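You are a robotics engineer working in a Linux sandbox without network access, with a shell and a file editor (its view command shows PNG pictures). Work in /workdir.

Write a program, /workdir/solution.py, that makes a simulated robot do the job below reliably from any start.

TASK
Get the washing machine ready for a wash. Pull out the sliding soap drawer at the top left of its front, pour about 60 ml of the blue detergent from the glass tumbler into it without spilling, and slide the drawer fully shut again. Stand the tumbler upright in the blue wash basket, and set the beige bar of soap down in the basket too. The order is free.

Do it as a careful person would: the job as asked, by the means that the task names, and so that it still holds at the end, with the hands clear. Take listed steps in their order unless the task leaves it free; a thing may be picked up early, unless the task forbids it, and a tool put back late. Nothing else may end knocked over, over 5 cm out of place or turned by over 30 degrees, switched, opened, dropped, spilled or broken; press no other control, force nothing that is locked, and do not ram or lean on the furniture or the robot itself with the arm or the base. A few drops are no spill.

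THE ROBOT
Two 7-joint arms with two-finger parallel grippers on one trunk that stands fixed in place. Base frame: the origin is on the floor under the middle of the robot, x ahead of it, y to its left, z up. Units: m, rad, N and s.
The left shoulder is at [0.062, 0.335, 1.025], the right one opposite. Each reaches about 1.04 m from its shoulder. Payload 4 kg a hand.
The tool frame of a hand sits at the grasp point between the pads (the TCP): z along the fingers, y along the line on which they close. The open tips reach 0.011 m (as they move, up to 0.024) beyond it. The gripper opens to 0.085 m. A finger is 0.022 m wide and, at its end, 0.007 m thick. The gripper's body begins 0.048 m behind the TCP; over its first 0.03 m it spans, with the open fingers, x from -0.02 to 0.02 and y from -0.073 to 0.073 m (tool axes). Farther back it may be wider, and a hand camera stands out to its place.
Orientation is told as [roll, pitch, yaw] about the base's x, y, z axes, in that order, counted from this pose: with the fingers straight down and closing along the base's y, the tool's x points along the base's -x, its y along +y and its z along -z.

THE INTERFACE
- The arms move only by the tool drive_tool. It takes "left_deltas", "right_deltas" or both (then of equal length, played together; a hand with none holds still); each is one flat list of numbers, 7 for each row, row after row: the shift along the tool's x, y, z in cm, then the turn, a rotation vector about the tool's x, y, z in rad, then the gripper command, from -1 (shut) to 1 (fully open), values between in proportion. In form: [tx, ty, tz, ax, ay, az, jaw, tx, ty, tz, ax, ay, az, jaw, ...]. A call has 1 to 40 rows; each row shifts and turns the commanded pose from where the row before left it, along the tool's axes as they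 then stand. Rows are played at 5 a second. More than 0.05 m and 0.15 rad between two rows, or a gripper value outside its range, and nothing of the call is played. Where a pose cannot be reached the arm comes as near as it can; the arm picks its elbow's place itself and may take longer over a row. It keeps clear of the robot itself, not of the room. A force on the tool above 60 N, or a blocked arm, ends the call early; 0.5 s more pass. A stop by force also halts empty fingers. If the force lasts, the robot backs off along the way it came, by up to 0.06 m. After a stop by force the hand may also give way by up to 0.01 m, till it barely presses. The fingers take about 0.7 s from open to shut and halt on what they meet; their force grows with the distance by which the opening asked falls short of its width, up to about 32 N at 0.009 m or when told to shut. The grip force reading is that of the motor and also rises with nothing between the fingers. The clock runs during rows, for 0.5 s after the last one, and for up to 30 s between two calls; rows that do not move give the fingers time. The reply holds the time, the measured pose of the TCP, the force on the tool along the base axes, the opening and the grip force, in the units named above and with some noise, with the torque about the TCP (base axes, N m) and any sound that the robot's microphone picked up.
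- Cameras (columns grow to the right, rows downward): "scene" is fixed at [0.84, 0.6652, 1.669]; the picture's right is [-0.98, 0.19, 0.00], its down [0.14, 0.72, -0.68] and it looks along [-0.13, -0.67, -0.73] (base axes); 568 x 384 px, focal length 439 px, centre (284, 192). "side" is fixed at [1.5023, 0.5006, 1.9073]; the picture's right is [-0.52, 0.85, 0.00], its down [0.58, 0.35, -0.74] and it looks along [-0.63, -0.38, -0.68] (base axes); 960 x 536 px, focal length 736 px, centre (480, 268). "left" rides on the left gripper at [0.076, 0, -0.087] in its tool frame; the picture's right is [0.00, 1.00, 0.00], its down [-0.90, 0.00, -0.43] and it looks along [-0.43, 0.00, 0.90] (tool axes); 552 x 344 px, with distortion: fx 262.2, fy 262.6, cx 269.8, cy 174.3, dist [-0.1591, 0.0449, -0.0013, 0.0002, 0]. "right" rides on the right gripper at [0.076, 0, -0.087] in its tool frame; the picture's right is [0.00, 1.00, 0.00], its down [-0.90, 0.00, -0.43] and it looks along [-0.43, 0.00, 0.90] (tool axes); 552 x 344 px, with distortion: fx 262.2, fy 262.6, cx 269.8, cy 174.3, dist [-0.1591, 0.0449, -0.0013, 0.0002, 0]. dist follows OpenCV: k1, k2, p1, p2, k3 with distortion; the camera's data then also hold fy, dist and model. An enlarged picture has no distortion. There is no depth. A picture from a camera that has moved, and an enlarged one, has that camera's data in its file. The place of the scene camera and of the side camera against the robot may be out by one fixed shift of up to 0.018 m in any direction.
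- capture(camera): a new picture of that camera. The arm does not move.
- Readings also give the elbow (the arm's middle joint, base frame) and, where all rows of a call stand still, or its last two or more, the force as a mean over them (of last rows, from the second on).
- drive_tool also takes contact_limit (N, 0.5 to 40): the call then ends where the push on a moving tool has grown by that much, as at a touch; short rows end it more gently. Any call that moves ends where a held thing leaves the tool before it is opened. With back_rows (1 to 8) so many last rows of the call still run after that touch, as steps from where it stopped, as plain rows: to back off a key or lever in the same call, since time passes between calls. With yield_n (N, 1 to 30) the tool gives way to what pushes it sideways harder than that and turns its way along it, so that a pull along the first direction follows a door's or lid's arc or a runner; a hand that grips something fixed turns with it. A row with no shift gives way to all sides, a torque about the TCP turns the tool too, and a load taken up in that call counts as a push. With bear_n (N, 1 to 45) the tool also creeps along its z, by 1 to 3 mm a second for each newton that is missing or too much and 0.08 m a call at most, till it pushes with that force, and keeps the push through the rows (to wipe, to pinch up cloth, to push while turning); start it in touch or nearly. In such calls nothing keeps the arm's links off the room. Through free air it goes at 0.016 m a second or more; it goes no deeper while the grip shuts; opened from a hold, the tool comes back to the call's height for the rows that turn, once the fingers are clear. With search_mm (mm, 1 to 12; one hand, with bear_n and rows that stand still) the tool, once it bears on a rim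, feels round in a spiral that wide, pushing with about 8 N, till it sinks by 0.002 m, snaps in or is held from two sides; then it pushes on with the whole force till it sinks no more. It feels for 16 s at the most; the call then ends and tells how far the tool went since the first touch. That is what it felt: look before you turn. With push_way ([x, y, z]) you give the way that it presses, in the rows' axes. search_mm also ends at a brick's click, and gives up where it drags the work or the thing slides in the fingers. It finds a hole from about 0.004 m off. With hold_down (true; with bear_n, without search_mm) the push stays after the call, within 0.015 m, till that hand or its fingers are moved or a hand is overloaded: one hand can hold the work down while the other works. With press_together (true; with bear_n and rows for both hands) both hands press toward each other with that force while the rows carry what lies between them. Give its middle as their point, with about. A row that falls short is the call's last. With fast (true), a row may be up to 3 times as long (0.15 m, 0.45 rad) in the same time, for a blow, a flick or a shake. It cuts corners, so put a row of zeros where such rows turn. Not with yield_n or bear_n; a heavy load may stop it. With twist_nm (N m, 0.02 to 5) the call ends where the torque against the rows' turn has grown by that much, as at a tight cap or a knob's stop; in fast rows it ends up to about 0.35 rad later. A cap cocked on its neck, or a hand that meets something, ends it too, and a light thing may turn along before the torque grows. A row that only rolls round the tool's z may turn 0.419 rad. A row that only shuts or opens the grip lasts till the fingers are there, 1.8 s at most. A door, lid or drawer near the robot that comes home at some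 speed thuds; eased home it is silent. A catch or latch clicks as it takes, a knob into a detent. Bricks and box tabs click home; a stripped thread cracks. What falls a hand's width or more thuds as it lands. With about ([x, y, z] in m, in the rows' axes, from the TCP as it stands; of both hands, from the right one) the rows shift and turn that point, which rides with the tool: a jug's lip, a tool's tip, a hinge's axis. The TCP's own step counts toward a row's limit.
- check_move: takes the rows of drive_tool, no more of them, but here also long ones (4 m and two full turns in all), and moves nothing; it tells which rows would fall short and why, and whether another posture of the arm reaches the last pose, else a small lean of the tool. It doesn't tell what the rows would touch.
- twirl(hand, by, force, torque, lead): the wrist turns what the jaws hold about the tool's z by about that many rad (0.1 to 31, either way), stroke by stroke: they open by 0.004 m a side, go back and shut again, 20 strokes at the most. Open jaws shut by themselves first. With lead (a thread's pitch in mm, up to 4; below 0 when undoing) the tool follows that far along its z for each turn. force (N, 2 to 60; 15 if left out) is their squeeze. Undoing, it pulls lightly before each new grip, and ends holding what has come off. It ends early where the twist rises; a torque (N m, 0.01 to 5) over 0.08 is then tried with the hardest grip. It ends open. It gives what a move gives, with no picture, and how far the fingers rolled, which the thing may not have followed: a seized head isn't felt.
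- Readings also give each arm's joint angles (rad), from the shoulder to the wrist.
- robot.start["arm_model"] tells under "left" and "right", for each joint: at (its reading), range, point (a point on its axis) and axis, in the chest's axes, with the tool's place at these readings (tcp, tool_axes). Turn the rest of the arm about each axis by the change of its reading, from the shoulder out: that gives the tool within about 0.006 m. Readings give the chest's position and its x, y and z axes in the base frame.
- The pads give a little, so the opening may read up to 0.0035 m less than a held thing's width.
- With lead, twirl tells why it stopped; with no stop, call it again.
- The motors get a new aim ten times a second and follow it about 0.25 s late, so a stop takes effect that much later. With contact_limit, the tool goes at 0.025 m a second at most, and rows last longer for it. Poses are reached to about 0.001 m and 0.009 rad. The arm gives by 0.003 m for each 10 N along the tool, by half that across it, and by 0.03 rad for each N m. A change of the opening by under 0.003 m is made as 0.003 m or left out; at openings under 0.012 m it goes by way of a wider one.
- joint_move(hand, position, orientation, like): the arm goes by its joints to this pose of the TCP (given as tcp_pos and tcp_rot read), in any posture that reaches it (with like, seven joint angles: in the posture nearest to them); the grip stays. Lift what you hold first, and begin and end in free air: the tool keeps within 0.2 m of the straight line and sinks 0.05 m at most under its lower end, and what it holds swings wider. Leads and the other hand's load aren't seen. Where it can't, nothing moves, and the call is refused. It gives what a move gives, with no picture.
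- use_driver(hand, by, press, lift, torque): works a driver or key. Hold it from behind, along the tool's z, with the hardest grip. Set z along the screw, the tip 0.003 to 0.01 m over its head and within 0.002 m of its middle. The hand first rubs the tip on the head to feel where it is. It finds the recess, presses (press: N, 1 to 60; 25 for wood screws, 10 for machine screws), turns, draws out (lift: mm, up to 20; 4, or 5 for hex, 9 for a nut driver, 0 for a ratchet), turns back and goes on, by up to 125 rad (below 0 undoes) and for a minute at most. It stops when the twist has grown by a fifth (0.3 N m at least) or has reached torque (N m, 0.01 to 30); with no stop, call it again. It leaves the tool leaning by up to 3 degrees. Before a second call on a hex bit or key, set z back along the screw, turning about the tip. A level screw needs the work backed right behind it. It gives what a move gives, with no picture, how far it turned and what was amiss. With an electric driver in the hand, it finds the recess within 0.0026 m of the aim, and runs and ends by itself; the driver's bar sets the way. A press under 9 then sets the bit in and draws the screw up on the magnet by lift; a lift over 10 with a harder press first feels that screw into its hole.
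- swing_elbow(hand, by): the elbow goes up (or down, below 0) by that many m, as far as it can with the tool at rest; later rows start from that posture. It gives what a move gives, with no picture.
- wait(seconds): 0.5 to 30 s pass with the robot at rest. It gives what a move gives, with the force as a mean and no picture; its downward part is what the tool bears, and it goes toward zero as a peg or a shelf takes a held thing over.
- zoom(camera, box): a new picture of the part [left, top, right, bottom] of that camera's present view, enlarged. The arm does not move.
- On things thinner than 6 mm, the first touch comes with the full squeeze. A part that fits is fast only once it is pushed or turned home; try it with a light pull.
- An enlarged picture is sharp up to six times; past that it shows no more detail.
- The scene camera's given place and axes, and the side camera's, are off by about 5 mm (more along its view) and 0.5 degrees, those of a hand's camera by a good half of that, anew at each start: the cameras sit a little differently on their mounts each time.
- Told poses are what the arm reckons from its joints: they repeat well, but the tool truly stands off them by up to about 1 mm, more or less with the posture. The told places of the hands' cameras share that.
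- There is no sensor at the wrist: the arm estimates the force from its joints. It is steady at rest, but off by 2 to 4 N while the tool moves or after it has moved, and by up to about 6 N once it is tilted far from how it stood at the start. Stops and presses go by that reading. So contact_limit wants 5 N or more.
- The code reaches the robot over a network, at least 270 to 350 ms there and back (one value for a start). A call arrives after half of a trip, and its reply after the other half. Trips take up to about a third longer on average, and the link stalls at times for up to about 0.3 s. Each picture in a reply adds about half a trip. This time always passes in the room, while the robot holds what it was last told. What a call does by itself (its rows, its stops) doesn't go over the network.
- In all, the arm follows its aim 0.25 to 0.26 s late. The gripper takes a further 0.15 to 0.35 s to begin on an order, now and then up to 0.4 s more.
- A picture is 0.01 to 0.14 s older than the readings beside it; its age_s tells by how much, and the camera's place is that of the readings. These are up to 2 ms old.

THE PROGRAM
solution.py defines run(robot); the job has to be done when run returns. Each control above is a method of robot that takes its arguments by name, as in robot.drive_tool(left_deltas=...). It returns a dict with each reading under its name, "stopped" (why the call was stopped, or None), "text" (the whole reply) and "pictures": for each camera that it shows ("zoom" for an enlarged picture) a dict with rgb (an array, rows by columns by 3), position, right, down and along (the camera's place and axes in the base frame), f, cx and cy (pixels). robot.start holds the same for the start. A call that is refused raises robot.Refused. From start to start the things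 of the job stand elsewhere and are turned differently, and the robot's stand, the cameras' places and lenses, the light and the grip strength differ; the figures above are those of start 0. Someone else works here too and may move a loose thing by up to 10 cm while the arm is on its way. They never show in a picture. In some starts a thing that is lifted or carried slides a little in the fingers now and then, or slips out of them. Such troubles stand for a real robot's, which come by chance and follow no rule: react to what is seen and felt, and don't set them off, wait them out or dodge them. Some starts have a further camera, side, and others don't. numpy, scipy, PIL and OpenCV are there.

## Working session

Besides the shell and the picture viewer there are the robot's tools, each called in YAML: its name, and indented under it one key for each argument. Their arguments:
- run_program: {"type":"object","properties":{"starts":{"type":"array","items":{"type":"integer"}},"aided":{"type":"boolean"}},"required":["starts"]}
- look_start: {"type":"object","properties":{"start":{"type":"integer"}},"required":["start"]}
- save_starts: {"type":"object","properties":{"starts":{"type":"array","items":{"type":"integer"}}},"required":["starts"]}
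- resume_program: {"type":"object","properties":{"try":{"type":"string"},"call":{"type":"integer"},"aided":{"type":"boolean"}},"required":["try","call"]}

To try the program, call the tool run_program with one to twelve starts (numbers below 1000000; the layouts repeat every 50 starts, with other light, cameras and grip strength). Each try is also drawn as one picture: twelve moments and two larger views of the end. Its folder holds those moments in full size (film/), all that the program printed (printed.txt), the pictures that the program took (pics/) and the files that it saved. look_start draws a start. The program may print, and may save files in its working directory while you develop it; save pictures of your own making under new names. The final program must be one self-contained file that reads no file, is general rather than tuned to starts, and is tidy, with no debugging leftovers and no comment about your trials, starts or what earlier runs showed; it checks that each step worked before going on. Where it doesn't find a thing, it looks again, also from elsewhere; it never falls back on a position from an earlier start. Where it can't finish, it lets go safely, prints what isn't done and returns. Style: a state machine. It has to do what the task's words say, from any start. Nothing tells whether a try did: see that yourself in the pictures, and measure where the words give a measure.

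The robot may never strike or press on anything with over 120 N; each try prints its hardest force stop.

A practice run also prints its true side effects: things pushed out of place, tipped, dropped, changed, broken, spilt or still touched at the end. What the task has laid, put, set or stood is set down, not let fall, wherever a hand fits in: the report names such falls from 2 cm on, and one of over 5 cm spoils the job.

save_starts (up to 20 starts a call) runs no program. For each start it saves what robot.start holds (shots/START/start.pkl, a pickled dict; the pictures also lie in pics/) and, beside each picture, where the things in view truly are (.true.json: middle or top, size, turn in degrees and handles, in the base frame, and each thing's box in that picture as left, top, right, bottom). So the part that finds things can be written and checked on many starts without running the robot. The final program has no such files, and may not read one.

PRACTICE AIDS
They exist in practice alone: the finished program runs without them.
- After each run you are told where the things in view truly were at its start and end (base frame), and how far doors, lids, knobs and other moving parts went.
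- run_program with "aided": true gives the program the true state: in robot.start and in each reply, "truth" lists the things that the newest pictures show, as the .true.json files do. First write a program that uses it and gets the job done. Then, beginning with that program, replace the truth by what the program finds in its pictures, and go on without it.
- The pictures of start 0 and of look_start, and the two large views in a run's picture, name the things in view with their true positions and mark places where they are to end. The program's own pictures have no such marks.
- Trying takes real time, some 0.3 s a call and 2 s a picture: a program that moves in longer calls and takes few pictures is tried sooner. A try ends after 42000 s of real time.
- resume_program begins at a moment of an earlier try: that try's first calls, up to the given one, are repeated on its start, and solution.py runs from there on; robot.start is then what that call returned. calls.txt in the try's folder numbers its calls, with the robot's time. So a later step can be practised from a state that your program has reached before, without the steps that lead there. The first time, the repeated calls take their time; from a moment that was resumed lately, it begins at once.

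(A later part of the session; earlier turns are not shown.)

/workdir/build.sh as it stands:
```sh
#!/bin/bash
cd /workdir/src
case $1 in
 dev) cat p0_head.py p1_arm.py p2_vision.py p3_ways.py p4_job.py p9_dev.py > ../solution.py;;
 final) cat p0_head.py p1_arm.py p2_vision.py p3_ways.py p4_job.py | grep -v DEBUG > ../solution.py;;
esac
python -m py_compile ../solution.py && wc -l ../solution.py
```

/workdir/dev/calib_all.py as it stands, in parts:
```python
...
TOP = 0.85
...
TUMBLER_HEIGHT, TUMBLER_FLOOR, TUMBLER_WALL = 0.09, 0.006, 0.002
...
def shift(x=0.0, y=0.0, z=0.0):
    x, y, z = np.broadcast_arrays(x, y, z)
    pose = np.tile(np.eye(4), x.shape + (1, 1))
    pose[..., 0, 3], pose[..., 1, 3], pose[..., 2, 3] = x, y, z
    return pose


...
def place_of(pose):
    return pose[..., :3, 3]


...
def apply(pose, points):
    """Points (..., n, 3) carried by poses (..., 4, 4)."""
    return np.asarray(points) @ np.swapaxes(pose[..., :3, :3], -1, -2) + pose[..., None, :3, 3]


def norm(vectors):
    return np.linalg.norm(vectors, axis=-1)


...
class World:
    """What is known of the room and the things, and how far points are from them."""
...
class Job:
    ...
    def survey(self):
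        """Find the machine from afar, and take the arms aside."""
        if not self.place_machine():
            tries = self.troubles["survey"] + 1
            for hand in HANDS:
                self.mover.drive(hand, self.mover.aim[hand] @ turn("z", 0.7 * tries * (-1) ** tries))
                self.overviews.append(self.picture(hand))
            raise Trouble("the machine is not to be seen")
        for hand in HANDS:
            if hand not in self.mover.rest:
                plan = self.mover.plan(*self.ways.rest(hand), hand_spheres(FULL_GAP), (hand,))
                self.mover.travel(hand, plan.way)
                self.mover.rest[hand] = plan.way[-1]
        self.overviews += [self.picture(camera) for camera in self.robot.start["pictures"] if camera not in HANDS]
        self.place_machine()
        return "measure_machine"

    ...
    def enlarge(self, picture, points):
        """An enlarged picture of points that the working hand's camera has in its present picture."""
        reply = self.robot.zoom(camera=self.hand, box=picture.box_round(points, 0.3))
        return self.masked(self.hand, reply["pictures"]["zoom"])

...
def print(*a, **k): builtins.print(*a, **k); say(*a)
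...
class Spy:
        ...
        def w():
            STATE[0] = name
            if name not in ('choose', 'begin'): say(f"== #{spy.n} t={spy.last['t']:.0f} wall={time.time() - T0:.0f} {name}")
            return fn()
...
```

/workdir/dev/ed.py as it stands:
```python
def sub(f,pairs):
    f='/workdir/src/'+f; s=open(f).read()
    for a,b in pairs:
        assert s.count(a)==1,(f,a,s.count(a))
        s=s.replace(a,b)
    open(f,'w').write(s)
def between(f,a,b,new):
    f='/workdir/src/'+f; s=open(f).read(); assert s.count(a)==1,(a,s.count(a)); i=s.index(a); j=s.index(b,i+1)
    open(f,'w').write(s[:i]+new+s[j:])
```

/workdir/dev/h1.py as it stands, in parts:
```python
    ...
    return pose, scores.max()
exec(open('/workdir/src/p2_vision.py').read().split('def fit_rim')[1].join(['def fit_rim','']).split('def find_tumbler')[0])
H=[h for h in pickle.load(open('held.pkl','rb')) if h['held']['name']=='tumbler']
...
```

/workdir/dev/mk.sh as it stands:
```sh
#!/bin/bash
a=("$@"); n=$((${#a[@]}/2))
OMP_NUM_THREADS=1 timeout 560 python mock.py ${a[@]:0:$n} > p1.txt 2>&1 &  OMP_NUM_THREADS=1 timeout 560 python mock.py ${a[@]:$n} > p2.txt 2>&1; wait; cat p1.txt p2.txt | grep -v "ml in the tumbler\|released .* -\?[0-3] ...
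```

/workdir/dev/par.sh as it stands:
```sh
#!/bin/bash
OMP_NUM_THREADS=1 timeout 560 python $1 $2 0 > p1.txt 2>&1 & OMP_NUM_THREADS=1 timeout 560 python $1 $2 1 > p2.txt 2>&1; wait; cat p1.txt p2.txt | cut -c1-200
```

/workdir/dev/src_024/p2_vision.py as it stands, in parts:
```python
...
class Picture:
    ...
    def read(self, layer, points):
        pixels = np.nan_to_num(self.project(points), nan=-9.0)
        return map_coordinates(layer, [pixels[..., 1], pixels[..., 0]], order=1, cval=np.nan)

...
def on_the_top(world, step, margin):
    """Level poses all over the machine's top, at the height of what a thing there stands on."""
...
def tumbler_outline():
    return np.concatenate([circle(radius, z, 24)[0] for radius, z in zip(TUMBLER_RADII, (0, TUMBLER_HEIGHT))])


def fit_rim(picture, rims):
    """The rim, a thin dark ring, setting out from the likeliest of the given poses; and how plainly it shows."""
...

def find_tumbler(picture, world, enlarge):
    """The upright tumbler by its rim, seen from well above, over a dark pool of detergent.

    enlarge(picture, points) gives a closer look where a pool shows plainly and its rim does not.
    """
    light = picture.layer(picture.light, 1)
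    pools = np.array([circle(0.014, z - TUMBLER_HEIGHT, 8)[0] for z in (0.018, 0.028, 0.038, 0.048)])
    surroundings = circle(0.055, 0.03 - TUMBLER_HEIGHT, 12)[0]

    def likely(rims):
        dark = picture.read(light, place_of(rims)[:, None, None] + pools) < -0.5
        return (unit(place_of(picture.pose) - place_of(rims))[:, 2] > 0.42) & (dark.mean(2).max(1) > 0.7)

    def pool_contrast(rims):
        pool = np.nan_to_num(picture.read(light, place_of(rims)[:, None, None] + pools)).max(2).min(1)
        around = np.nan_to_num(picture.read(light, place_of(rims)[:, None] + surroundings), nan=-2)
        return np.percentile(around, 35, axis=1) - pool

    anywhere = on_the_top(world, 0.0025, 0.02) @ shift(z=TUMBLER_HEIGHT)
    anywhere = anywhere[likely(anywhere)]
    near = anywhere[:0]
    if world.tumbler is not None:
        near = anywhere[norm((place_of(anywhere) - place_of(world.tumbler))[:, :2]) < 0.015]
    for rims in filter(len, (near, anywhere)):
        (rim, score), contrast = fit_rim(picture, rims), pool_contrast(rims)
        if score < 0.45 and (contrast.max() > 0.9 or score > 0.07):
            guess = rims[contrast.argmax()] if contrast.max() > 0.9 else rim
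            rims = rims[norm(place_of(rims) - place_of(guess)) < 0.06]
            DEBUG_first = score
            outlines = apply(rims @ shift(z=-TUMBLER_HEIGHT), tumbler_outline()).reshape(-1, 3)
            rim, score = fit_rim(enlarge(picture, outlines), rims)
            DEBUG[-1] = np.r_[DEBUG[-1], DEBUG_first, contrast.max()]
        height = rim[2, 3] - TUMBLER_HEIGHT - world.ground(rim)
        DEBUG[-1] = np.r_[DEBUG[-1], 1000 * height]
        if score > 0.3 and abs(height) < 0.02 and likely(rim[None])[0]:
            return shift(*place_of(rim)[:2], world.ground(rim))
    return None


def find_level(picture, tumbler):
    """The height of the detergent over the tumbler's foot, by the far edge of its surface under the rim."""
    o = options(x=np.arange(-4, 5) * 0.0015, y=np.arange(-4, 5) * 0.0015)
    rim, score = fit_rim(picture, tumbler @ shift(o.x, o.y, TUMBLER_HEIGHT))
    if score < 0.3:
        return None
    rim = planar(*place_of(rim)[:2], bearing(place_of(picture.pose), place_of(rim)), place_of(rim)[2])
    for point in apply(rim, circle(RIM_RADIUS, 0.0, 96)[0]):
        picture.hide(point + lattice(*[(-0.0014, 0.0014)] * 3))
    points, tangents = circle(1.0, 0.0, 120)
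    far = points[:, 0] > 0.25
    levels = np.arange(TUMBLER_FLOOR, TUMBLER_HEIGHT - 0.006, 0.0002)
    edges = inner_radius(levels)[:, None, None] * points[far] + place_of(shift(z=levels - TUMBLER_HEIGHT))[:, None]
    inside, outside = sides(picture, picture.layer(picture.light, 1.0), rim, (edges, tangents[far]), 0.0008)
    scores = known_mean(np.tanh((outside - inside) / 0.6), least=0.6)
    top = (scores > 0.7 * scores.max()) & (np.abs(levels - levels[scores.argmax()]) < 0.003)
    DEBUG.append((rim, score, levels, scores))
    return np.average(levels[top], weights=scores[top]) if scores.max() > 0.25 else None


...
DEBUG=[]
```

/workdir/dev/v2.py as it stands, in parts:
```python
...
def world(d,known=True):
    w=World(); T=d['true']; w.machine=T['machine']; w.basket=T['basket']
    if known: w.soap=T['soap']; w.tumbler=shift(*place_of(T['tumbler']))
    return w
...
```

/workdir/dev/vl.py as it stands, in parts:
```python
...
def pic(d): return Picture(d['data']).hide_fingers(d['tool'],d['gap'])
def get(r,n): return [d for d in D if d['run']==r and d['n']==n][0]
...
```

```bash
cd /workdir/dev && cp ../src/p2_vision.py p2_before.txt && python - <<'E'
from ed import *
between('p2_vision.py','    anywhere = on_the_top(world, 0.0025, 0.02) @ shift(z=TUMBLER_HEIGHT)','        height = rim[2, 3] - TUMBLER_HEIGHT','''    def fit_enlarged(rims, guess):
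        rims = rims[norm(place_of(rims) - place_of(guess)) < 0.06]
        outlines = apply(rims @ shift(z=-TUMBLER_HEIGHT), tumbler_outline()).reshape(-1, 3)
        return fit_rim(enlarge(picture, outlines), rims)

    anywhere = on_the_top(world, 0.0025, 0.02) @ shift(z=TUMBLER_HEIGHT)
    anywhere = anywhere[likely(anywhere)]
    near = anywhere[:0]
    if world.tumbler is not None:
        near = anywhere[norm((place_of(anywhere) - place_of(world.tumbler))[:, :2]) < 0.015]
    for rims in filter(len, (near, anywhere)):
        (rim, score), contrast = fit_rim(picture, rims), pool_contrast(rims)
        DEBUG_first = score
        if score < 0.45:
            for guess in itertools.compress((rims[contrast.argmax()], rim), (contrast.max() > 0.6, score > 0.07)):
                rim, score = fit_enlarged(rims, guess)
                if score > 0.3:
                    break
        DEBUG[-1] = np.r_[DEBUG[-1], DEBUG_first, contrast.max()]
''')
sub('p2_vision.py',[("for z in (0.018, 0.028, 0.038, 0.048)])","for z in np.linspace(0.012, 0.048, 5)])"),("place_of(rims)[:, None, None] + pools) < -0.5","place_of(rims)[:, None, None] + pools) < -0.4"),
("gives a closer look where a pool shows plainly and its rim does not.","gives a closer look where the pool or the rim shows only faintly.")])
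E
cat > k2.py <<'E'
from vl import *
new=find_tumbler
s=open('p2_before.txt').read(); exec(s[s.index('def find_tumbler'):s.index('def find_level')]); old=find_tumbler
from collections import Counter
C=Counter()
items=[d for d in D if d['call']=='capture' and not d['held'] and d['state']!='measure_machine' and d['true'].get('tumbler') is not None and d['world']['machine'] is not None]
for d in items[int(sys.argv[-1])::2][::int(sys.argv[1])]:
    p=pic(d); w=World(); vars(w).update(d['world']); t=d['true']['tumbler']; w.tumbler=None
    if place_of(p.pose)[2]<TOP+.2: continue
    res=[]
    for f in (old,new):
        Z=[]; x=f(p,w,lambda p,x:(Z.append(x),p)[1])
        zs=[norm((z.reshape(-1,48,3)[:,:24].mean(1)-place_of(t))[:,:2]).min()<.01 for z in Z]
        res.append(('none' if x is None else 'hit' if norm(place_of(x)-place_of(t))<.015 else 'else')+('+z' if any(zs) and x is None else ''))
        C['zooms',f is new]+=len(Z)
    C[tuple(res)]+=1
    if res[0]!=res[1]: print(d['run'],d['n'],res)
print(C)
E
./par.sh k2.py 3
```

```text
Counter({('hit', 'hit'): 34, ('zooms', True): 32, ('zooms', False): 22, ('none', 'none'): 14, ('none+z', 'none+z'): 7})
Counter({('hit', 'hit'): 33, ('zooms', True): 21, ('zooms', False): 15, ('none', 'none'): 14, ('none+z', 'none+z'): 3})
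```

```bash
cd /workdir/dev && timeout 550 ./mk.sh 0 2:move 3:slip 4:slide 2>&1 | tail -20 | cut -c1-200; cd /workdir && ./build.sh final && grep -c DEBUG solution.py; awk 'length>120' solution.py | wc -l; grep -n "def find_tumbler" -A 42 solution.py; python -m pyflakes solution.py 2>&1 | head
```

```text
== 0
  calls 95 ml 60 drawer 0.000 in True True 6s
== 2:move
  ! moved basket
  calls 101 ml 60 drawer 0.000 in True True 9s
== 3:slip
  ! slip tumbler 0.023
  released tumbler 23 mm up
take_to_pour: the tumbler has slipped from the fingers
  calls 113 ml 60 drawer 0.000 in True True 7s
== 4:slide
  ! slide tumbler 0.023
take_to_pour: the tumbler has slid in the fingers
  calls 113 ml 60 drawer 0.000 in True True 9s
2000 ../solution.py
0
0
1005:def find_tumbler(picture, world, enlarge):
1006-    """The upright tumbler by its rim, seen from well above, over a dark pool of detergent.
1007-
1008-    enlarge(picture, points) gives a closer look where the pool or the rim shows only faintly.
1009-    """
1010-    light = picture.layer(picture.light, 1)
1011-    pools = np.array([circle(0.014, z - TUMBLER_HEIGHT, 8)[0] for z in np.linspace(0.012, 0.048, 5)])
1012-    surroundings = circle(0.055, 0.03 - TUMBLER_HEIGHT, 12)[0]
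1013-
1014-    def likely(rims):
1015-        dark = picture.read(light, place_of(rims)[:, None, None] + pools) < -0.4
1016-        return (unit(place_of(picture.pose) - place_of(rims))[:, 2] > 0.42) & (dark.mean(2).max(1) > 0.7)
1017-
1018-    def pool_contrast(rims):
1019-        pool = np.nan_to_num(picture.read(light, place_of(rims)[:, None, None] + pools)).max(2).min(1)
1020-        around = np.nan_to_num(picture.read(light, place_of(rims)[:, None] + surroundings), nan=-2)
1021-        return np.percentile(around, 35, axis=1) - pool
1022-
1023-    def fit_enlarged(rims, guess):
1024-        rims = rims[norm(place_of(rims) - place_of(guess)) < 0.06]
1025-        outlines = apply(rims @ shift(z=-TUMBLER_HEIGHT), tumbler_outline()).reshape(-1, 3)
1026-        return fit_rim(enlarge(picture, outlines), rims)
1027-
1028-    anywhere = on_the_top(world, 0.0025, 0.02) @ shift(z=TUMBLER_HEIGHT)
1029-    anywhere = anywhere[likely(anywhere)]
1030-    near = anywhere[:0]
1031-    if world.tumbler is not None:
1032-        near = anywhere[norm((place_of(anywhere) - place_of(world.tumbler))[:, :2]) < 0.015]
1033-    for rims in filter(len, (near, anywhere)):
1034-        (rim, score), contrast = fit_rim(picture, rims), pool_contrast(rims)
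1035-        if score < 0.45:
1036-            for guess in itertools.compress((rims[contrast.argmax()], rim), (contrast.max() > 0.6, score > 0.07)):
1037-                rim, score = fit_enlarged(rims, guess)
1038-                if score > 0.3:
1039-                    break
1040-        height = rim[2, 3] - TUMBLER_HEIGHT - world.ground(rim)
1041-        if score > 0.3 and abs(height) < 0.02 and likely(rim[None])[0]:
1042-            return shift(*place_of(rim)[:2], world.ground(rim))
1043-    return None
1044-
1045-
1046-def find_level(picture, tumbler):
1047-    """The height of the detergent over the tumbler's foot, by the far edge of its surface under the rim."""
python3.13: No module named pyflakes
```

run_program:
  starts: [129,130,131,132,133,134,135,136,137,138,139,140]

```text
start 129: the program ran to its end; ended at 377 s after 153 calls; force stops 0; side effects: none; picture: runs/029_start129/film.png
truly, at the start (base frame, m): washing machine soap drawer middle [0.836, 0.134, 0.77], slid to 0.0 (shut 0.0, open 0.2); detergent tumbler middle [0.871, 0.098, 0.895], turned -120.0 degrees; wash basket middle [0.824, -0.266, 0.905], turned -142.0 degrees; laundry soap middle [0.576, -0.117, 0.87], turned -34.0 degrees
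truly, at the end (base frame, m): washing machine soap drawer middle [0.836, 0.134, 0.77], slid to -0.0 (shut 0.0, open 0.2); detergent tumbler middle [0.9, -0.239, 0.899], turned -145.0 degrees; wash basket middle [0.824, -0.266, 0.905], turned -142.0 degrees; laundry soap middle [0.808, -0.315, 0.874], turned -5.0 degrees; pepper roaster lid middle [0.323, -0.662, 0.938], turned to -0.0 degrees (shut 0.0, open 100.0); pepper roaster dial middle [0.228, -0.567, 0.838], turned to 0.0 degrees (shut 0.0, open 180.0); pepper roaster middle [0.345, -0.684, 0.861], turned -135.0 degrees; red pepper middle [0.434, -0.366, 0.815], turned -135.0 degrees
truly, parts that move: washing machine soap drawer slides from 0 (shut) to 200 (open) mm: 0 at the start, 0 to 170.5 on the way, -0 at the end; pepper roaster lid turns from 0 (shut) to 100 (open) degrees: -0 at the start, -0 to -0 on the way, -0 at the end; pepper roaster dial turns from 0 (shut) to 180 (open) degrees: 0 at the start, 0 to 0 on the way, 0 at the end; washing machine program dial turns from 0 (shut) to 315 (open) degrees: -0 at the start, -0 to -0 on the way, -0 at the end; washing machine door turns from 0 (shut) to 130 (open) degrees: 0 at the start, 0 to 0 on the way, 0 at the end
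84 ml in the tumbler, 0 ml poured
23 ml in the tumbler, 61 ml poured

start 130: the program ran to its end; ended at 371 s after 147 calls; force stops 0; side effects: none; picture: runs/029_start130/film.png
truly, at the start (base frame, m): washing machine soap drawer middle [0.597, 0.186, 0.77], slid to 0.0 (shut 0.0, open 0.2); detergent tumbler middle [0.628, 0.154, 0.895], turned 148.0 degrees; wash basket middle [0.886, 0.065, 0.905], turned -168.0 degrees; laundry soap middle [0.588, -0.167, 0.87], turned -132.0 degrees; washing machine program dial middle [0.506, 0.005, 0.776], turned to -0.0 degrees (shut 0.0, open 315.0)
truly, at the end (base frame, m): washing machine soap drawer middle [0.597, 0.186, 0.77], slid to -0.0 (shut 0.0, open 0.2); detergent tumbler middle [0.937, 0.033, 0.899], turned 175.0 degrees; wash basket middle [0.886, 0.065, 0.905], turned -168.0 degrees; laundry soap middle [0.87, 0.078, 0.874], turned -141.0 degrees
truly, parts that move: washing machine soap drawer slides from 0 (shut) to 200 (open) mm: 0 at the start, 0 to 169.4 on the way, -0 at the end; washing machine program dial turns from 0 (shut) to 315 (open) degrees: -0 at the start, -0 to -0 on the way, -0 at the end; washing machine power button slides from 0 (shut) to 2 (open) mm: -0 at the start, -0 to -0 on the way, -0 at the end; boiler tap turns from 0 (shut) to 90 (open) degrees: 0 at the start, 0 to 0 on the way, 0 at the end; pepper roaster dial turns from 0 (shut) to 180 (open) degrees: 0 at the start, 0 to 0 on the way, 0 at the end; washing machine door turns from 0 (shut) to 130 (open) degrees: 0 at the start, 0 to 0 on the way, 0 at the end; pepper roaster lid turns from 0 (shut) to 100 (open) degrees: -0 at the start, -0 to -0 on the way, -0 at the end
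89 ml in the tumbler, 0 ml poured
27 ml in the tumbler, 62 ml poured

start 131: the program ran to its end; ended at 331 s after 130 calls; force stops 0; side effects: none; picture: runs/029_start131/film.png
truly, at the start (base frame, m): washing machine soap drawer middle [0.497, 0.686, 0.77], slid to 0.0 (shut 0.0, open 0.2); detergent tumbler middle [0.528, 0.687, 0.895], turned 143.0 degrees; wash basket middle [0.766, 0.501, 0.905], turned 96.0 degrees; laundry soap middle [0.464, 0.322, 0.87], turned 122.0 degrees; washing machine program dial middle [0.406, 0.505, 0.776], turned to -0.0 degrees (shut 0.0, open 315.0); red pepper middle [0.566, 0.048, 0.815], turned -90.0 degrees; washing machine power button middle [0.414, 0.35, 0.76], slid to -0.0 (shut 0.0, open 0.002); pepper roaster dial middle [0.562, -0.24, 0.838], turned to 0.0 degrees (shut 0.0, open 180.0); pepper roaster lid middle [0.696, -0.24, 0.938], turned to -0.0 degrees (shut 0.0, open 100.0); washing machine start button middle [0.414, 0.245, 0.76], slid to -0.0 (shut 0.0, open 0.002)
truly, at the end (base frame, m): washing machine soap drawer middle [0.497, 0.686, 0.77], slid to -0.0 (shut 0.0, open 0.2); detergent tumbler middle [0.82, 0.419, 0.899], turned 125.0 degrees; wash basket middle [0.766, 0.501, 0.905], turned 96.0 degrees; laundry soap middle [0.767, 0.505, 0.874], turned -180.0 degrees; pepper roaster dial middle [0.562, -0.24, 0.838], turned to 0.0 degrees (shut 0.0, open 180.0); pepper roaster lid middle [0.696, -0.24, 0.938], turned to -0.0 degrees (shut 0.0, open 100.0); washing machine program dial middle [0.406, 0.505, 0.776], turned to -0.0 degrees (shut 0.0, open 315.0)
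truly, parts that move: washing machine soap drawer slides from 0 (shut) to 200 (open) mm: 0 at the start, 0 to 148.8 on the way, -0 at the end; washing machine program dial turns from 0 (shut) to 315 (open) degrees: -0 at the start, -0 to -0 on the way, -0 at the end; washing machine power button slides from 0 (shut) to 2 (open) mm: -0 at the start, -0 to -0 on the way, -0 at the end; pepper roaster dial turns from 0 (shut) to 180 (open) degrees: 0 at the start, 0 to 0 on the way, 0 at the end; pepper roaster lid turns from 0 (shut) to 100 (open) degrees: -0 at the start, -0 to -0 on the way, -0 at the end; washing machine start button slides from 0 (shut) to 2 (open) mm: -0 at the start, -0 to -0 on the way, -0 at the end; washing machine door turns from 0 (shut) to 130 (open) degrees: 0 at the start, 0 to 0 on the way, 0 at the end
97 ml in the tumbler, 0 ml poured
34 ml in the tumbler, 62 ml poured

start 132: the program ran to its end; ended at 368 s after 147 calls; force stops 0; side effects: none; picture: runs/029_start132/film.png
truly, at the start (base frame, m): washing machine soap drawer middle [0.836, 0.133, 0.77], slid to 0.0 (shut 0.0, open 0.2); detergent tumbler middle [0.877, 0.113, 0.895], turned -135.0 degrees; wash basket middle [0.843, -0.368, 0.905], turned -133.0 degrees; laundry soap middle [0.566, -0.076, 0.87], turned 49.0 degrees; washing machine start button middle [0.466, -0.119, 0.76], slid to -0.0 (shut 0.0, open 0.002); red pepper middle [0.434, -0.366, 0.815], turned -135.0 degrees; washing machine power button middle [0.54, -0.045, 0.76], slid to -0.0 (shut 0.0, open 0.002)
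truly, at the end (base frame, m): washing machine soap drawer middle [0.836, 0.133, 0.77], slid to -0.0 (shut 0.0, open 0.2); detergent tumbler middle [0.915, -0.312, 0.899], turned -121.0 degrees; wash basket middle [0.844, -0.368, 0.905], turned -133.0 degrees; laundry soap middle [0.835, -0.42, 0.874], turned -35.0 degrees; pepper roaster lid middle [0.323, -0.662, 0.938], turned to -0.0 degrees (shut 0.0, open 100.0); pepper roaster dial middle [0.228, -0.567, 0.838], turned to 0.0 degrees (shut 0.0, open 180.0); pepper roaster middle [0.345, -0.684, 0.861], turned -135.0 degrees; red pepper middle [0.434, -0.366, 0.815], turned -135.0 degrees
truly, parts that move: washing machine soap drawer slides from 0 (shut) to 200 (open) mm: 0 at the start, 0 to 168.3 on the way, -0 at the end; washing machine start button slides from 0 (shut) to 2 (open) mm: -0 at the start, -0 to -0 on the way, -0 at the end; washing machine power button slides from 0 (shut) to 2 (open) mm: -0 at the start, -0 to -0 on the way, -0 at the end; pepper roaster lid turns from 0 (shut) to 100 (open) degrees: -0 at the start, -0 to -0 on the way, -0 at the end; pepper roaster dial turns from 0 (shut) to 180 (open) degrees: 0 at the start, 0 to 0 on the way, 0 at the end; washing machine program dial turns from 0 (shut) to 315 (open) degrees: -0 at the start, -0 to -0 on the way, -0 at the end; washing machine door turns from 0 (shut) to 130 (open) degrees: 0 at the start, 0 to 0 on the way, 0 at the end
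75 ml in the tumbler, 0 ml poured
13 ml in the tumbler, 61 ml poured

start 133: the program ran to its end; ended at 360 s after 145 calls; force stops 0; side effects: none; picture: runs/029_start133/film.png
truly, at the start (base frame, m): washing machine soap drawer middle [0.597, 0.186, 0.77], slid to 0.0 (shut 0.0, open 0.2); detergent tumbler middle [0.634, 0.215, 0.895], turned 82.0 degrees; wash basket middle [0.924, 0.105, 0.905], turned -94.0 degrees; laundry soap middle [0.611, -0.147, 0.87], turned -178.0 degrees; washing machine program dial middle [0.506, 0.005, 0.776], turned to -0.0 degrees (shut 0.0, open 315.0); washing machine power button middle [0.514, -0.15, 0.76], slid to -0.0 (shut 0.0, open 0.002)
truly, at the end (base frame, m): washing machine soap drawer middle [0.597, 0.186, 0.77], slid to -0.0 (shut 0.0, open 0.2); detergent tumbler middle [0.974, 0.04, 0.899], turned 91.0 degrees; wash basket middle [0.924, 0.105, 0.905], turned -94.0 degrees; laundry soap middle [0.96, 0.149, 0.874], turned 161.0 degrees
truly, parts that move: washing machine soap drawer slides from 0 (shut) to 200 (open) mm: 0 at the start, 0 to 170.4 on the way, -0 at the end; washing machine program dial turns from 0 (shut) to 315 (open) degrees: -0 at the start, -0 to -0 on the way, -0 at the end; washing machine power button slides from 0 (shut) to 2 (open) mm: -0 at the start, -0 to -0 on the way, -0 at the end; washing machine start button slides from 0 (shut) to 2 (open) mm: -0 at the start, -0 to -0 on the way, -0 at the end; cold tap turns from 0 (shut) to 85 (open) degrees: 0 at the start, 0 to 0 on the way, 0 at the end; washing machine door turns from 0 (shut) to 130 (open) degrees: 0 at the start, 0 to 0 on the way, 0 at the end; pepper roaster dial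 turns from 0 (shut) to 180 (open) degrees: 0 at the start, 0 to 0 on the way, 0 at the end; pepper roaster lid turns from 0 (shut) to 100 (open) degrees: -0 at the start, -0 to -0 on the way, -0 at the end
87 ml in the tumbler, 0 ml poured
30 ml in the tumbler, 57 ml poured

start 134: the program ran to its end; ended at 370 s after 146 calls; force stops 0; side effects: none; picture: runs/029_start134/film.png
truly, at the start (base frame, m): washing machine soap drawer middle [0.872, 0.098, 0.77], slid to 0.0 (shut 0.0, open 0.2); detergent tumbler middle [0.878, 0.057, 0.895], turned -52.0 degrees; wash basket middle [0.846, -0.273, 0.905], turned 27.0 degrees; laundry soap middle [0.607, -0.106, 0.87], turned 141.0 degrees; washing machine start button middle [0.501, -0.154, 0.76], slid to -0.0 (shut 0.0, open 0.002)
truly, at the end (base frame, m): washing machine soap drawer middle [0.872, 0.098, 0.77], slid to -0.0 (shut 0.0, open 0.2); detergent tumbler middle [0.92, -0.245, 0.899], turned -52.0 degrees; wash basket middle [0.846, -0.273, 0.905], turned 27.0 degrees; laundry soap middle [0.816, -0.271, 0.874], turned -175.0 degrees; pepper roaster lid middle [0.358, -0.697, 0.938], turned to -0.0 degrees (shut 0.0, open 100.0); pepper roaster dial middle [0.263, -0.602, 0.838], turned to 0.0 degrees (shut 0.0, open 180.0); pepper roaster middle [0.381, -0.72, 0.861], turned -135.0 degrees
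truly, parts that move: washing machine soap drawer slides from 0 (shut) to 200 (open) mm: 0 at the start, 0 to 169.1 on the way, -0 at the end; washing machine start button slides from 0 (shut) to 2 (open) mm: -0 at the start, -0 to -0 on the way, -0 at the end; pepper roaster lid turns from 0 (shut) to 100 (open) degrees: -0 at the start, -0 to -0 on the way, -0 at the end; pepper roaster dial turns from 0 (shut) to 180 (open) degrees: 0 at the start, 0 to 0 on the way, 0 at the end; washing machine program dial turns from 0 (shut) to 315 (open) degrees: -0 at the start, -0 to -0 on the way, -0 at the end; washing machine power button slides from 0 (shut) to 2 (open) mm: -0 at the start, -0 to -0 on the way, -0 at the end; washing machine door turns from 0 (shut) to 130 (open) degrees: 0 at the start, 0 to 0 on the way, 0 at the end
93 ml in the tumbler, 0 ml poured
31 ml in the tumbler, 63 ml poured

start 135: the program ran to its end; ended at 353 s after 143 calls; force stops 0; side effects: none; picture: runs/029_start135/film.png
truly, at the start (base frame, m): washing machine soap drawer middle [0.836, 0.134, 0.77], slid to 0.0 (shut 0.0, open 0.2); detergent tumbler middle [0.899, 0.112, 0.895], turned -117.0 degrees; wash basket middle [0.888, -0.244, 0.905], turned -55.0 degrees; laundry soap middle [0.595, -0.095, 0.87], turned 8.0 degrees; washing machine program dial middle [0.644, 0.071, 0.776], turned to -0.0 degrees (shut 0.0, open 315.0)
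truly, at the end (base frame, m): washing machine soap drawer middle [0.836, 0.134, 0.77], slid to -0.0 (shut 0.0, open 0.2); detergent tumbler middle [0.949, -0.31, 0.899], turned -127.0 degrees; wash basket middle [0.888, -0.244, 0.905], turned -55.0 degrees; laundry soap middle [0.864, -0.205, 0.874], turned -4.0 degrees; pepper roaster lid middle [0.323, -0.662, 0.938], turned to -0.0 degrees (shut 0.0, open 100.0); pepper roaster dial middle [0.228, -0.567, 0.838], turned to 0.0 degrees (shut 0.0, open 180.0); pepper roaster middle [0.345, -0.684, 0.861], turned -135.0 degrees; red pepper middle [0.434, -0.366, 0.815], turned -135.0 degrees
truly, parts that move: washing machine soap drawer slides from 0 (shut) to 200 (open) mm: 0 at the start, 0 to 170.6 on the way, -0 at the end; washing machine program dial turns from 0 (shut) to 315 (open) degrees: -0 at the start, -0 to -0 on the way, -0 at the end; pepper roaster lid turns from 0 (shut) to 100 (open) degrees: -0 at the start, -0 to -0 on the way, -0 at the end; pepper roaster dial turns from 0 (shut) to 180 (open) degrees: 0 at the start, 0 to 0 on the way, 0 at the end; washing machine door turns from 0 (shut) to 130 (open) degrees: 0 at the start, 0 to 0 on the way, 0 at the end; washing machine power button slides from 0 (shut) to 2 (open) mm: -0 at the start, -0 to -0 on the way, -0 at the end
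88 ml in the tumbler, 0 ml poured
26 ml in the tumbler, 62 ml poured

start 136: the program ran to its end; ended at 377 s after 153 calls; force stops 0; side effects: none; picture: runs/029_start136/film.png
truly, at the start (base frame, m): washing machine soap drawer middle [0.836, 0.133, 0.77], slid to 0.0 (shut 0.0, open 0.2); detergent tumbler middle [0.901, 0.078, 0.895], turned 93.0 degrees; wash basket middle [0.898, -0.296, 0.905], turned -138.0 degrees; laundry soap middle [0.593, -0.11, 0.87], turned -148.0 degrees; washing machine program dial middle [0.644, 0.07, 0.776], turned to -0.0 degrees (shut 0.0, open 315.0); washing machine power button middle [0.54, -0.045, 0.76], slid to -0.0 (shut 0.0, open 0.002)
truly, at the end (base frame, m): washing machine soap drawer middle [0.836, 0.133, 0.77], slid to 0.0 (shut 0.0, open 0.2); detergent tumbler middle [1.0, -0.277, 0.899], turned 59.0 degrees; wash basket middle [0.898, -0.296, 0.905], turned -138.0 degrees; laundry soap middle [0.878, -0.337, 0.874], turned 175.0 degrees; pepper roaster lid middle [0.323, -0.662, 0.938], turned to -0.0 degrees (shut 0.0, open 100.0); pepper roaster dial middle [0.228, -0.567, 0.838], turned to 0.0 degrees (shut 0.0, open 180.0); pepper roaster middle [0.345, -0.684, 0.861], turned -135.0 degrees; red pepper middle [0.434, -0.366, 0.815], turned -135.0 degrees
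truly, parts that move: washing machine soap drawer slides from 0 (shut) to 200 (open) mm: 0 at the start, 0 to 169.6 on the way, 0 at the end; washing machine program dial turns from 0 (shut) to 315 (open) degrees: -0 at the start, -0 to -0 on the way, -0 at the end; washing machine power button slides from 0 (shut) to 2 (open) mm: -0 at the start, -0 to -0 on the way, -0 at the end; pepper roaster lid turns from 0 (shut) to 100 (open) degrees: -0 at the start, -0 to -0 on the way, -0 at the end; pepper roaster dial turns from 0 (shut) to 180 (open) degrees: 0 at the start, 0 to 0 on the way, 0 at the end; washing machine door turns from 0 (shut) to 130 (open) degrees: 0 at the start, 0 to 0 on the way, 0 at the end
91 ml in the tumbler, 0 ml poured
30 ml in the tumbler, 61 ml poured

start 137: the program ran to its end; ended at 360 s after 140 calls; force stops 0; side effects: none; picture: runs/029_start137/film.png
truly, at the start (base frame, m): washing machine soap drawer middle [0.907, 0.134, 0.77], slid to 0.0 (shut 0.0, open 0.2); detergent tumbler middle [0.958, 0.121, 0.895], turned 54.0 degrees; wash basket middle [0.908, -0.244, 0.905], turned 32.0 degrees; laundry soap middle [0.647, -0.075, 0.87], turned 109.0 degrees; red pepper middle [0.505, -0.366, 0.815], turned -135.0 degrees; washing machine start button middle [0.537, -0.119, 0.76], slid to -0.0 (shut 0.0, open 0.002); washing machine power button middle [0.611, -0.045, 0.76], slid to -0.0 (shut 0.0, open 0.002)
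truly, at the end (base frame, m): washing machine soap drawer middle [0.907, 0.134, 0.77], slid to -0.0 (shut 0.0, open 0.2); detergent tumbler middle [0.996, -0.219, 0.899], turned 30.0 degrees; wash basket middle [0.908, -0.244, 0.905], turned 32.0 degrees; laundry soap middle [0.871, -0.267, 0.874], turned -16.0 degrees; pepper roaster lid middle [0.394, -0.662, 0.938], turned to -0.0 degrees (shut 0.0, open 100.0); pepper roaster dial middle [0.299, -0.567, 0.838], turned to 0.0 degrees (shut 0.0, open 180.0); pepper roaster middle [0.416, -0.684, 0.861], turned -135.0 degrees
truly, parts that move: washing machine soap drawer slides from 0 (shut) to 200 (open) mm: 0 at the start, 0 to 169.6 on the way, -0 at the end; washing machine start button slides from 0 (shut) to 2 (open) mm: -0 at the start, -0 to -0 on the way, -0 at the end; washing machine power button slides from 0 (shut) to 2 (open) mm: -0 at the start, -0 to -0 on the way, -0 at the end; pepper roaster lid turns from 0 (shut) to 100 (open) degrees: -0 at the start, -0 to -0 on the way, -0 at the end; pepper roaster dial turns from 0 (shut) to 180 (open) degrees: 0 at the start, 0 to 0 on the way, 0 at the end; washing machine program dial turns from 0 (shut) to 315 (open) degrees: -0 at the start, -0 to -0 on the way, -0 at the end; washing machine door turns from 0 (shut) to 130 (open) degrees: 0 at the start, 0 to 0 on the way, 0 at the end
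97 ml in the tumbler, 0 ml poured
34 ml in the tumbler, 63 ml poured

start 138: the program ran to its end; ended at 348 s after 145 calls; force stops 0; side effects: none; picture: runs/029_start138/film.png
truly, at the start (base frame, m): washing machine soap drawer middle [0.836, 0.134, 0.77], slid to 0.0 (shut 0.0, open 0.2); detergent tumbler middle [0.845, 0.084, 0.895], turned 27.0 degrees; wash basket middle [0.729, -0.235, 0.905], turned 51.0 degrees; laundry soap middle [0.571, -0.093, 0.87], turned -45.0 degrees
truly, at the end (base frame, m): washing machine soap drawer middle [0.836, 0.134, 0.77], slid to -0.0 (shut 0.0, open 0.2); detergent tumbler middle [0.805, -0.183, 0.899], turned 27.0 degrees; wash basket middle [0.729, -0.235, 0.905], turned 51.0 degrees; laundry soap middle [0.723, -0.286, 0.874], turned -24.0 degrees; pepper roaster lid middle [0.323, -0.662, 0.938], turned to -0.0 degrees (shut 0.0, open 100.0); pepper roaster dial middle [0.228, -0.567, 0.838], turned to 0.0 degrees (shut 0.0, open 180.0); pepper roaster middle [0.345, -0.684, 0.861], turned -135.0 degrees; red pepper middle [0.434, -0.366, 0.815], turned -135.0 degrees
truly, parts that move: washing machine soap drawer slides from 0 (shut) to 200 (open) mm: 0 at the start, 0 to 170.1 on the way, -0 at the end; pepper roaster lid turns from 0 (shut) to 100 (open) degrees: -0 at the start, -0 to -0 on the way, -0 at the end; pepper roaster dial turns from 0 (shut) to 180 (open) degrees: 0 at the start, 0 to 0 on the way, 0 at the end; washing machine program dial turns from 0 (shut) to 315 (open) degrees: -0 at the start, -0 to -0 on the way, -0 at the end; washing machine power button slides from 0 (shut) to 2 (open) mm: -0 at the start, -0 to -0 on the way, -0 at the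 end; washing machine start button slides from 0 (shut) to 2 (open) mm: -0 at the start, -0 to -0 on the way, -0 at the end; washing machine door turns from 0 (shut) to 130 (open) degrees: 0 at the start, 0 to 0 on the way, 0 at the end
95 ml in the tumbler, 0 ml poured
35 ml in the tumbler, 60 ml poured

start 139: the program ran to its end; ended at 434 s after 180 calls; force stops 0; side effects: none; picture: runs/029_start139/film.png
truly, at the start (base frame, m): washing machine soap drawer middle [0.836, 0.133, 0.77], slid to 0.0 (shut 0.0, open 0.2); detergent tumbler middle [0.856, 0.084, 0.895], turned 169.0 degrees; wash basket middle [0.951, -0.145, 0.905], turned 31.0 degrees; laundry soap middle [0.571, -0.093, 0.87], turned -45.0 degrees; washing machine start button middle [0.466, -0.119, 0.76], slid to -0.0 (shut 0.0, open 0.002); washing machine power button middle [0.54, -0.045, 0.76], slid to -0.0 (shut 0.0, open 0.002); red pepper middle [0.434, -0.366, 0.815], turned -135.0 degrees
truly, at the end (base frame, m): washing machine soap drawer middle [0.836, 0.133, 0.77], slid to 0.0 (shut 0.0, open 0.2); detergent tumbler middle [0.983, -0.111, 0.899], turned 144.0 degrees; wash basket middle [0.951, -0.145, 0.905], turned 31.0 degrees; laundry soap middle [0.938, -0.177, 0.874], turned -15.0 degrees; pepper roaster lid middle [0.323, -0.662, 0.938], turned to -0.0 degrees (shut 0.0, open 100.0); pepper roaster dial middle [0.228, -0.567, 0.838], turned to 0.0 degrees (shut 0.0, open 180.0); pepper roaster middle [0.345, -0.684, 0.861], turned -135.0 degrees; red pepper middle [0.434, -0.366, 0.815], turned -135.0 degrees
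truly, parts that move: washing machine soap drawer slides from 0 (shut) to 200 (open) mm: 0 at the start, 0 to 170.5 on the way, 0 at the end; washing machine start button slides from 0 (shut) to 2 (open) mm: -0 at the start, -0 to -0 on the way, -0 at the end; washing machine power button slides from 0 (shut) to 2 (open) mm: -0 at the start, -0 to -0 on the way, -0 at the end; pepper roaster lid turns from 0 (shut) to 100 (open) degrees: -0 at the start, -0 to -0 on the way, -0 at the end; pepper roaster dial turns from 0 (shut) to 180 (open) degrees: 0 at the start, 0 to 0 on the way, 0 at the end; washing machine program dial turns from 0 (shut) to 315 (open) degrees: -0 at the start, -0 to -0 on the way, -0 at the end; washing machine door turns from 0 (shut) to 130 (open) degrees: 0 at the start, 0 to 0 on the way, 0 at the end
80 ml in the tumbler, 0 ml poured
25 ml in the tumbler, 54 ml poured
24 ml in the tumbler, 55 ml poured

start 140: the program ran to its end; ended at 364 s after 146 calls; force stops 0; side effects: none; picture: runs/029_start140/film.png
truly, at the start (base frame, m): washing machine soap drawer middle [0.836, 0.133, 0.77], slid to 0.0 (shut 0.0, open 0.2); detergent tumbler middle [0.844, 0.091, 0.895], turned -68.0 degrees; wash basket middle [0.96, -0.105, 0.905], turned 40.0 degrees; laundry soap middle [0.57, -0.076, 0.87], turned 47.0 degrees; washing machine start button middle [0.466, -0.119, 0.76], slid to -0.0 (shut 0.0, open 0.002); red pepper middle [0.434, -0.366, 0.815], turned -135.0 degrees; washing machine power button middle [0.54, -0.045, 0.76], slid to -0.0 (shut 0.0, open 0.002)
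truly, at the end (base frame, m): washing machine soap drawer middle [0.836, 0.133, 0.77], slid to -0.0 (shut 0.0, open 0.2); detergent tumbler middle [0.997, -0.077, 0.899], turned -83.0 degrees; wash basket middle [0.96, -0.105, 0.905], turned 40.0 degrees; laundry soap middle [0.964, -0.147, 0.874], turned -4.0 degrees; pepper roaster lid middle [0.323, -0.662, 0.938], turned to -0.0 degrees (shut 0.0, open 100.0); pepper roaster dial middle [0.228, -0.567, 0.838], turned to 0.0 degrees (shut 0.0, open 180.0); pepper roaster middle [0.345, -0.684, 0.861], turned -135.0 degrees; red pepper middle [0.434, -0.366, 0.815], turned -135.0 degrees
truly, parts that move: washing machine soap drawer slides from 0 (shut) to 200 (open) mm: 0 at the start, 0 to 168.6 on the way, -0 at the end; washing machine start button slides from 0 (shut) to 2 (open) mm: -0 at the start, -0 to -0 on the way, -0 at the end; washing machine power button slides from 0 (shut) to 2 (open) mm: -0 at the start, -0 to -0 on the way, -0 at the end; pepper roaster lid turns from 0 (shut) to 100 (open) degrees: -0 at the start, -0 to -0 on the way, -0 at the end; pepper roaster dial turns from 0 (shut) to 180 (open) degrees: 0 at the start, 0 to 0 on the way, 0 at the end; washing machine program dial turns from 0 (shut) to 315 (open) degrees: -0 at the start, -0 to -0 on the way, -0 at the end; washing machine door turns from 0 (shut) to 130 (open) degrees: 0 at the start, 0 to 0 on the way, 0 at the end
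83 ml in the tumbler, 0 ml poured
22 ml in the tumbler, 61 ml poured
```

View /workdir/runs/029_start139/film.png

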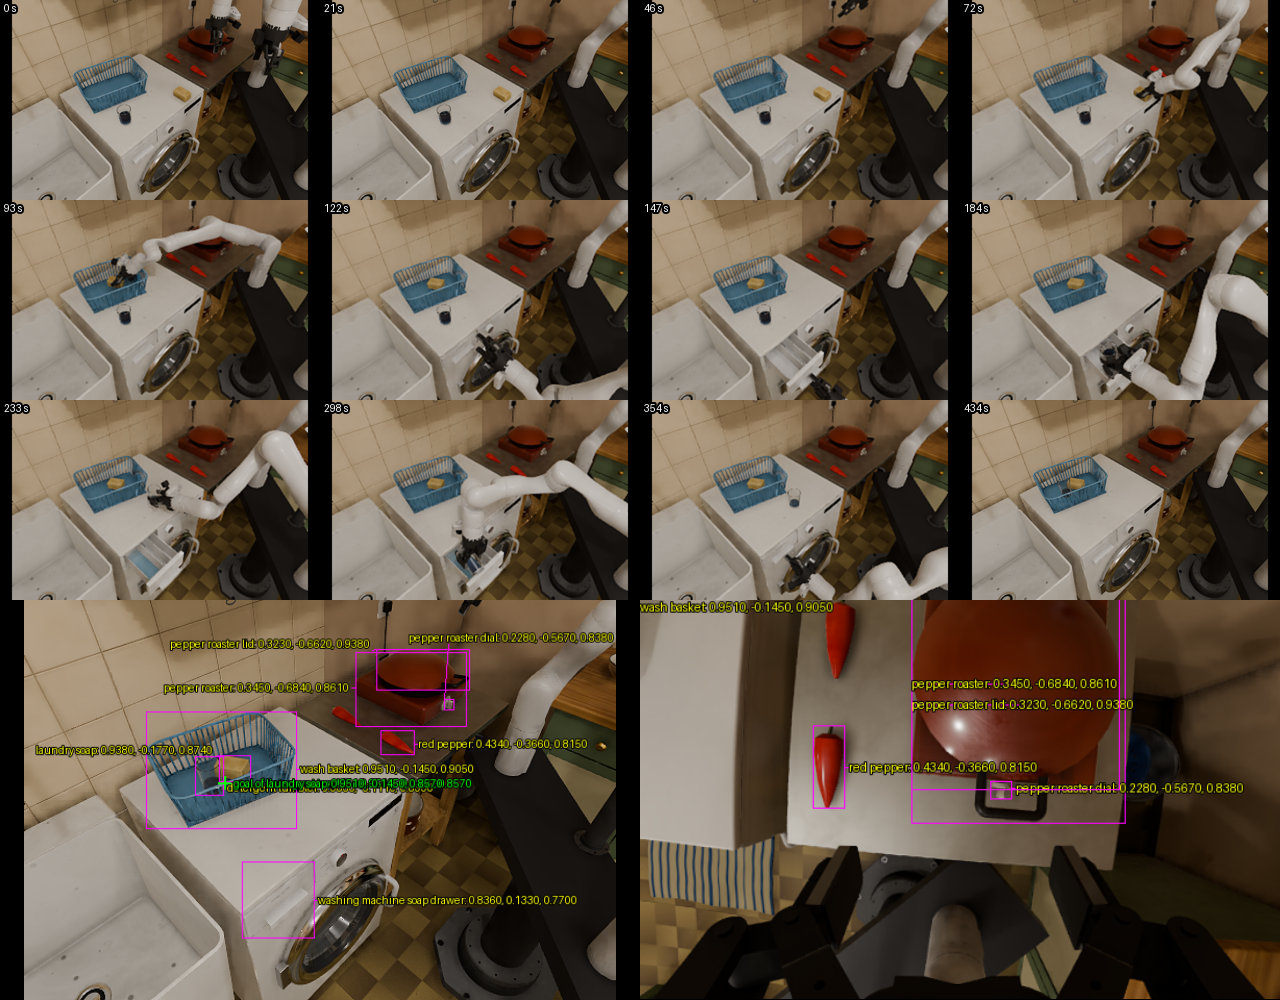

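View /workdir/runs/029_start132/film.png

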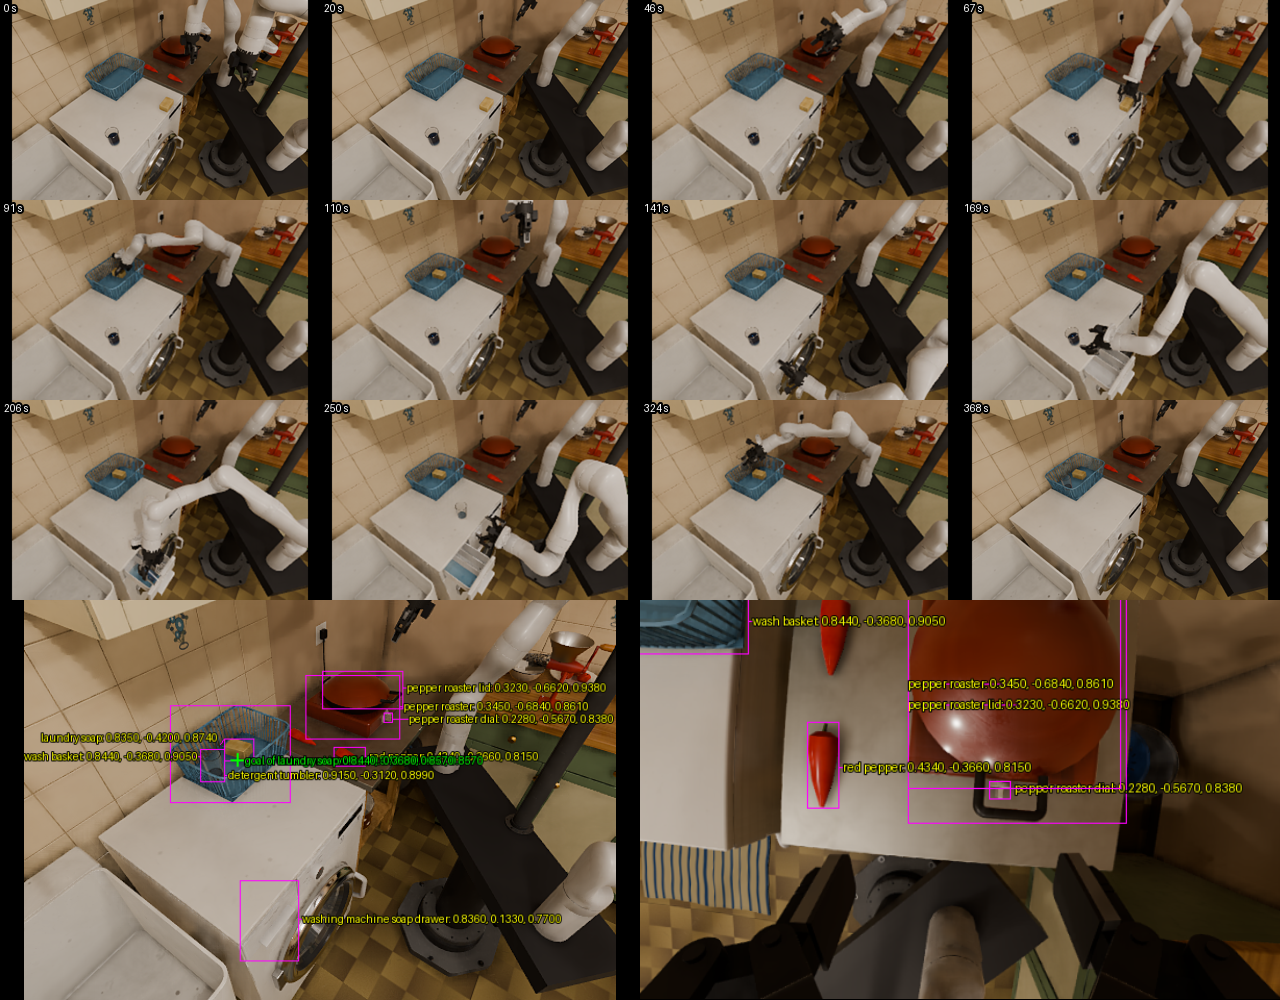

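```bash
cd /workdir && cp solution.py dev/final_029.py && rm -rf dev/src_029 && cp -r src dev/src_029 && ls runs/029_start139 && sed -n 60,150p runs/029_start139/calls.txt | cut -c1-150
```

```text
calls.txt
film
film.png
pics
printed.txt
solution.py
60 150.6 s drive_tool
61 154.0 s joint_move
62 156.2 s joint_move
63 158.8 s joint_move
64 160.5 s drive_tool
65 160.8 s capture
66 162.7 s capture
67 163.6 s zoom
68 166.1 s drive_tool
69 166.5 s capture
70 168.8 s drive_tool
71 169.1 s capture
72 172.6 s drive_tool
73 174.6 s drive_tool
74 174.9 s capture
75 176.9 s drive_tool
76 177.2 s capture
77 178.9 s drive_tool
78 179.3 s capture
79 184.2 s drive_tool
80 184.5 s capture
81 190.5 s drive_tool
82 190.8 s capture
83 194.7 s drive_tool
84 195.1 s capture
85 199.0 s drive_tool
86 199.3 s capture
87 203.3 s drive_tool
88 203.6 s capture
89 213.7 s wait
90 214.0 s capture
91 218.7 s drive_tool
92 220.5 s wait
93 224.0 s drive_tool
94 224.3 s capture
95 232.6 s drive_tool
96 232.9 s capture
97 234.6 s drive_tool
98 239.3 s drive_tool
99 240.8 s drive_tool
100 243.2 s drive_tool
101 243.6 s capture
102 244.6 s zoom
103 246.8 s joint_move
104 247.1 s capture
105 251.2 s drive_tool
106 251.6 s capture
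107 253.9 s drive_tool
108 254.3 s capture
109 257.8 s drive_tool
110 259.9 s drive_tool
111 260.3 s capture
112 262.2 s drive_tool
113 262.6 s capture
114 264.3 s drive_tool
115 264.6 s capture
116 270.5 s drive_tool
117 270.8 s capture
118 278.7 s drive_tool
119 279.1 s capture
120 281.8 s drive_tool
121 282.2 s capture
122 284.9 s drive_tool
123 285.2 s capture
124 288.0 s drive_tool
125 288.3 s capture
126 298.4 s wait
127 298.8 s capture
128 302.0 s drive_tool
129 303.9 s wait
130 308.3 s drive_tool
131 308.6 s capture
132 316.8 s drive_tool
133 317.2 s capture
134 318.9 s drive_tool
135 322.5 s drive_tool
136 325.0 s drive_tool
137 327.7 s drive_tool
138 328.0 s capture
139 329.1 s zoom
140 332.0 s joint_move
141 334.3 s joint_move
142 337.1 s joint_move
143 338.9 s drive_tool
144 341.9 s drive_tool
145 350.2 s drive_tool
146 354.4 s drive_tool
147 358.5 s drive_tool
148 362.7 s joint_move
149 366.7 s joint_move
150 369.2 s joint_move
```

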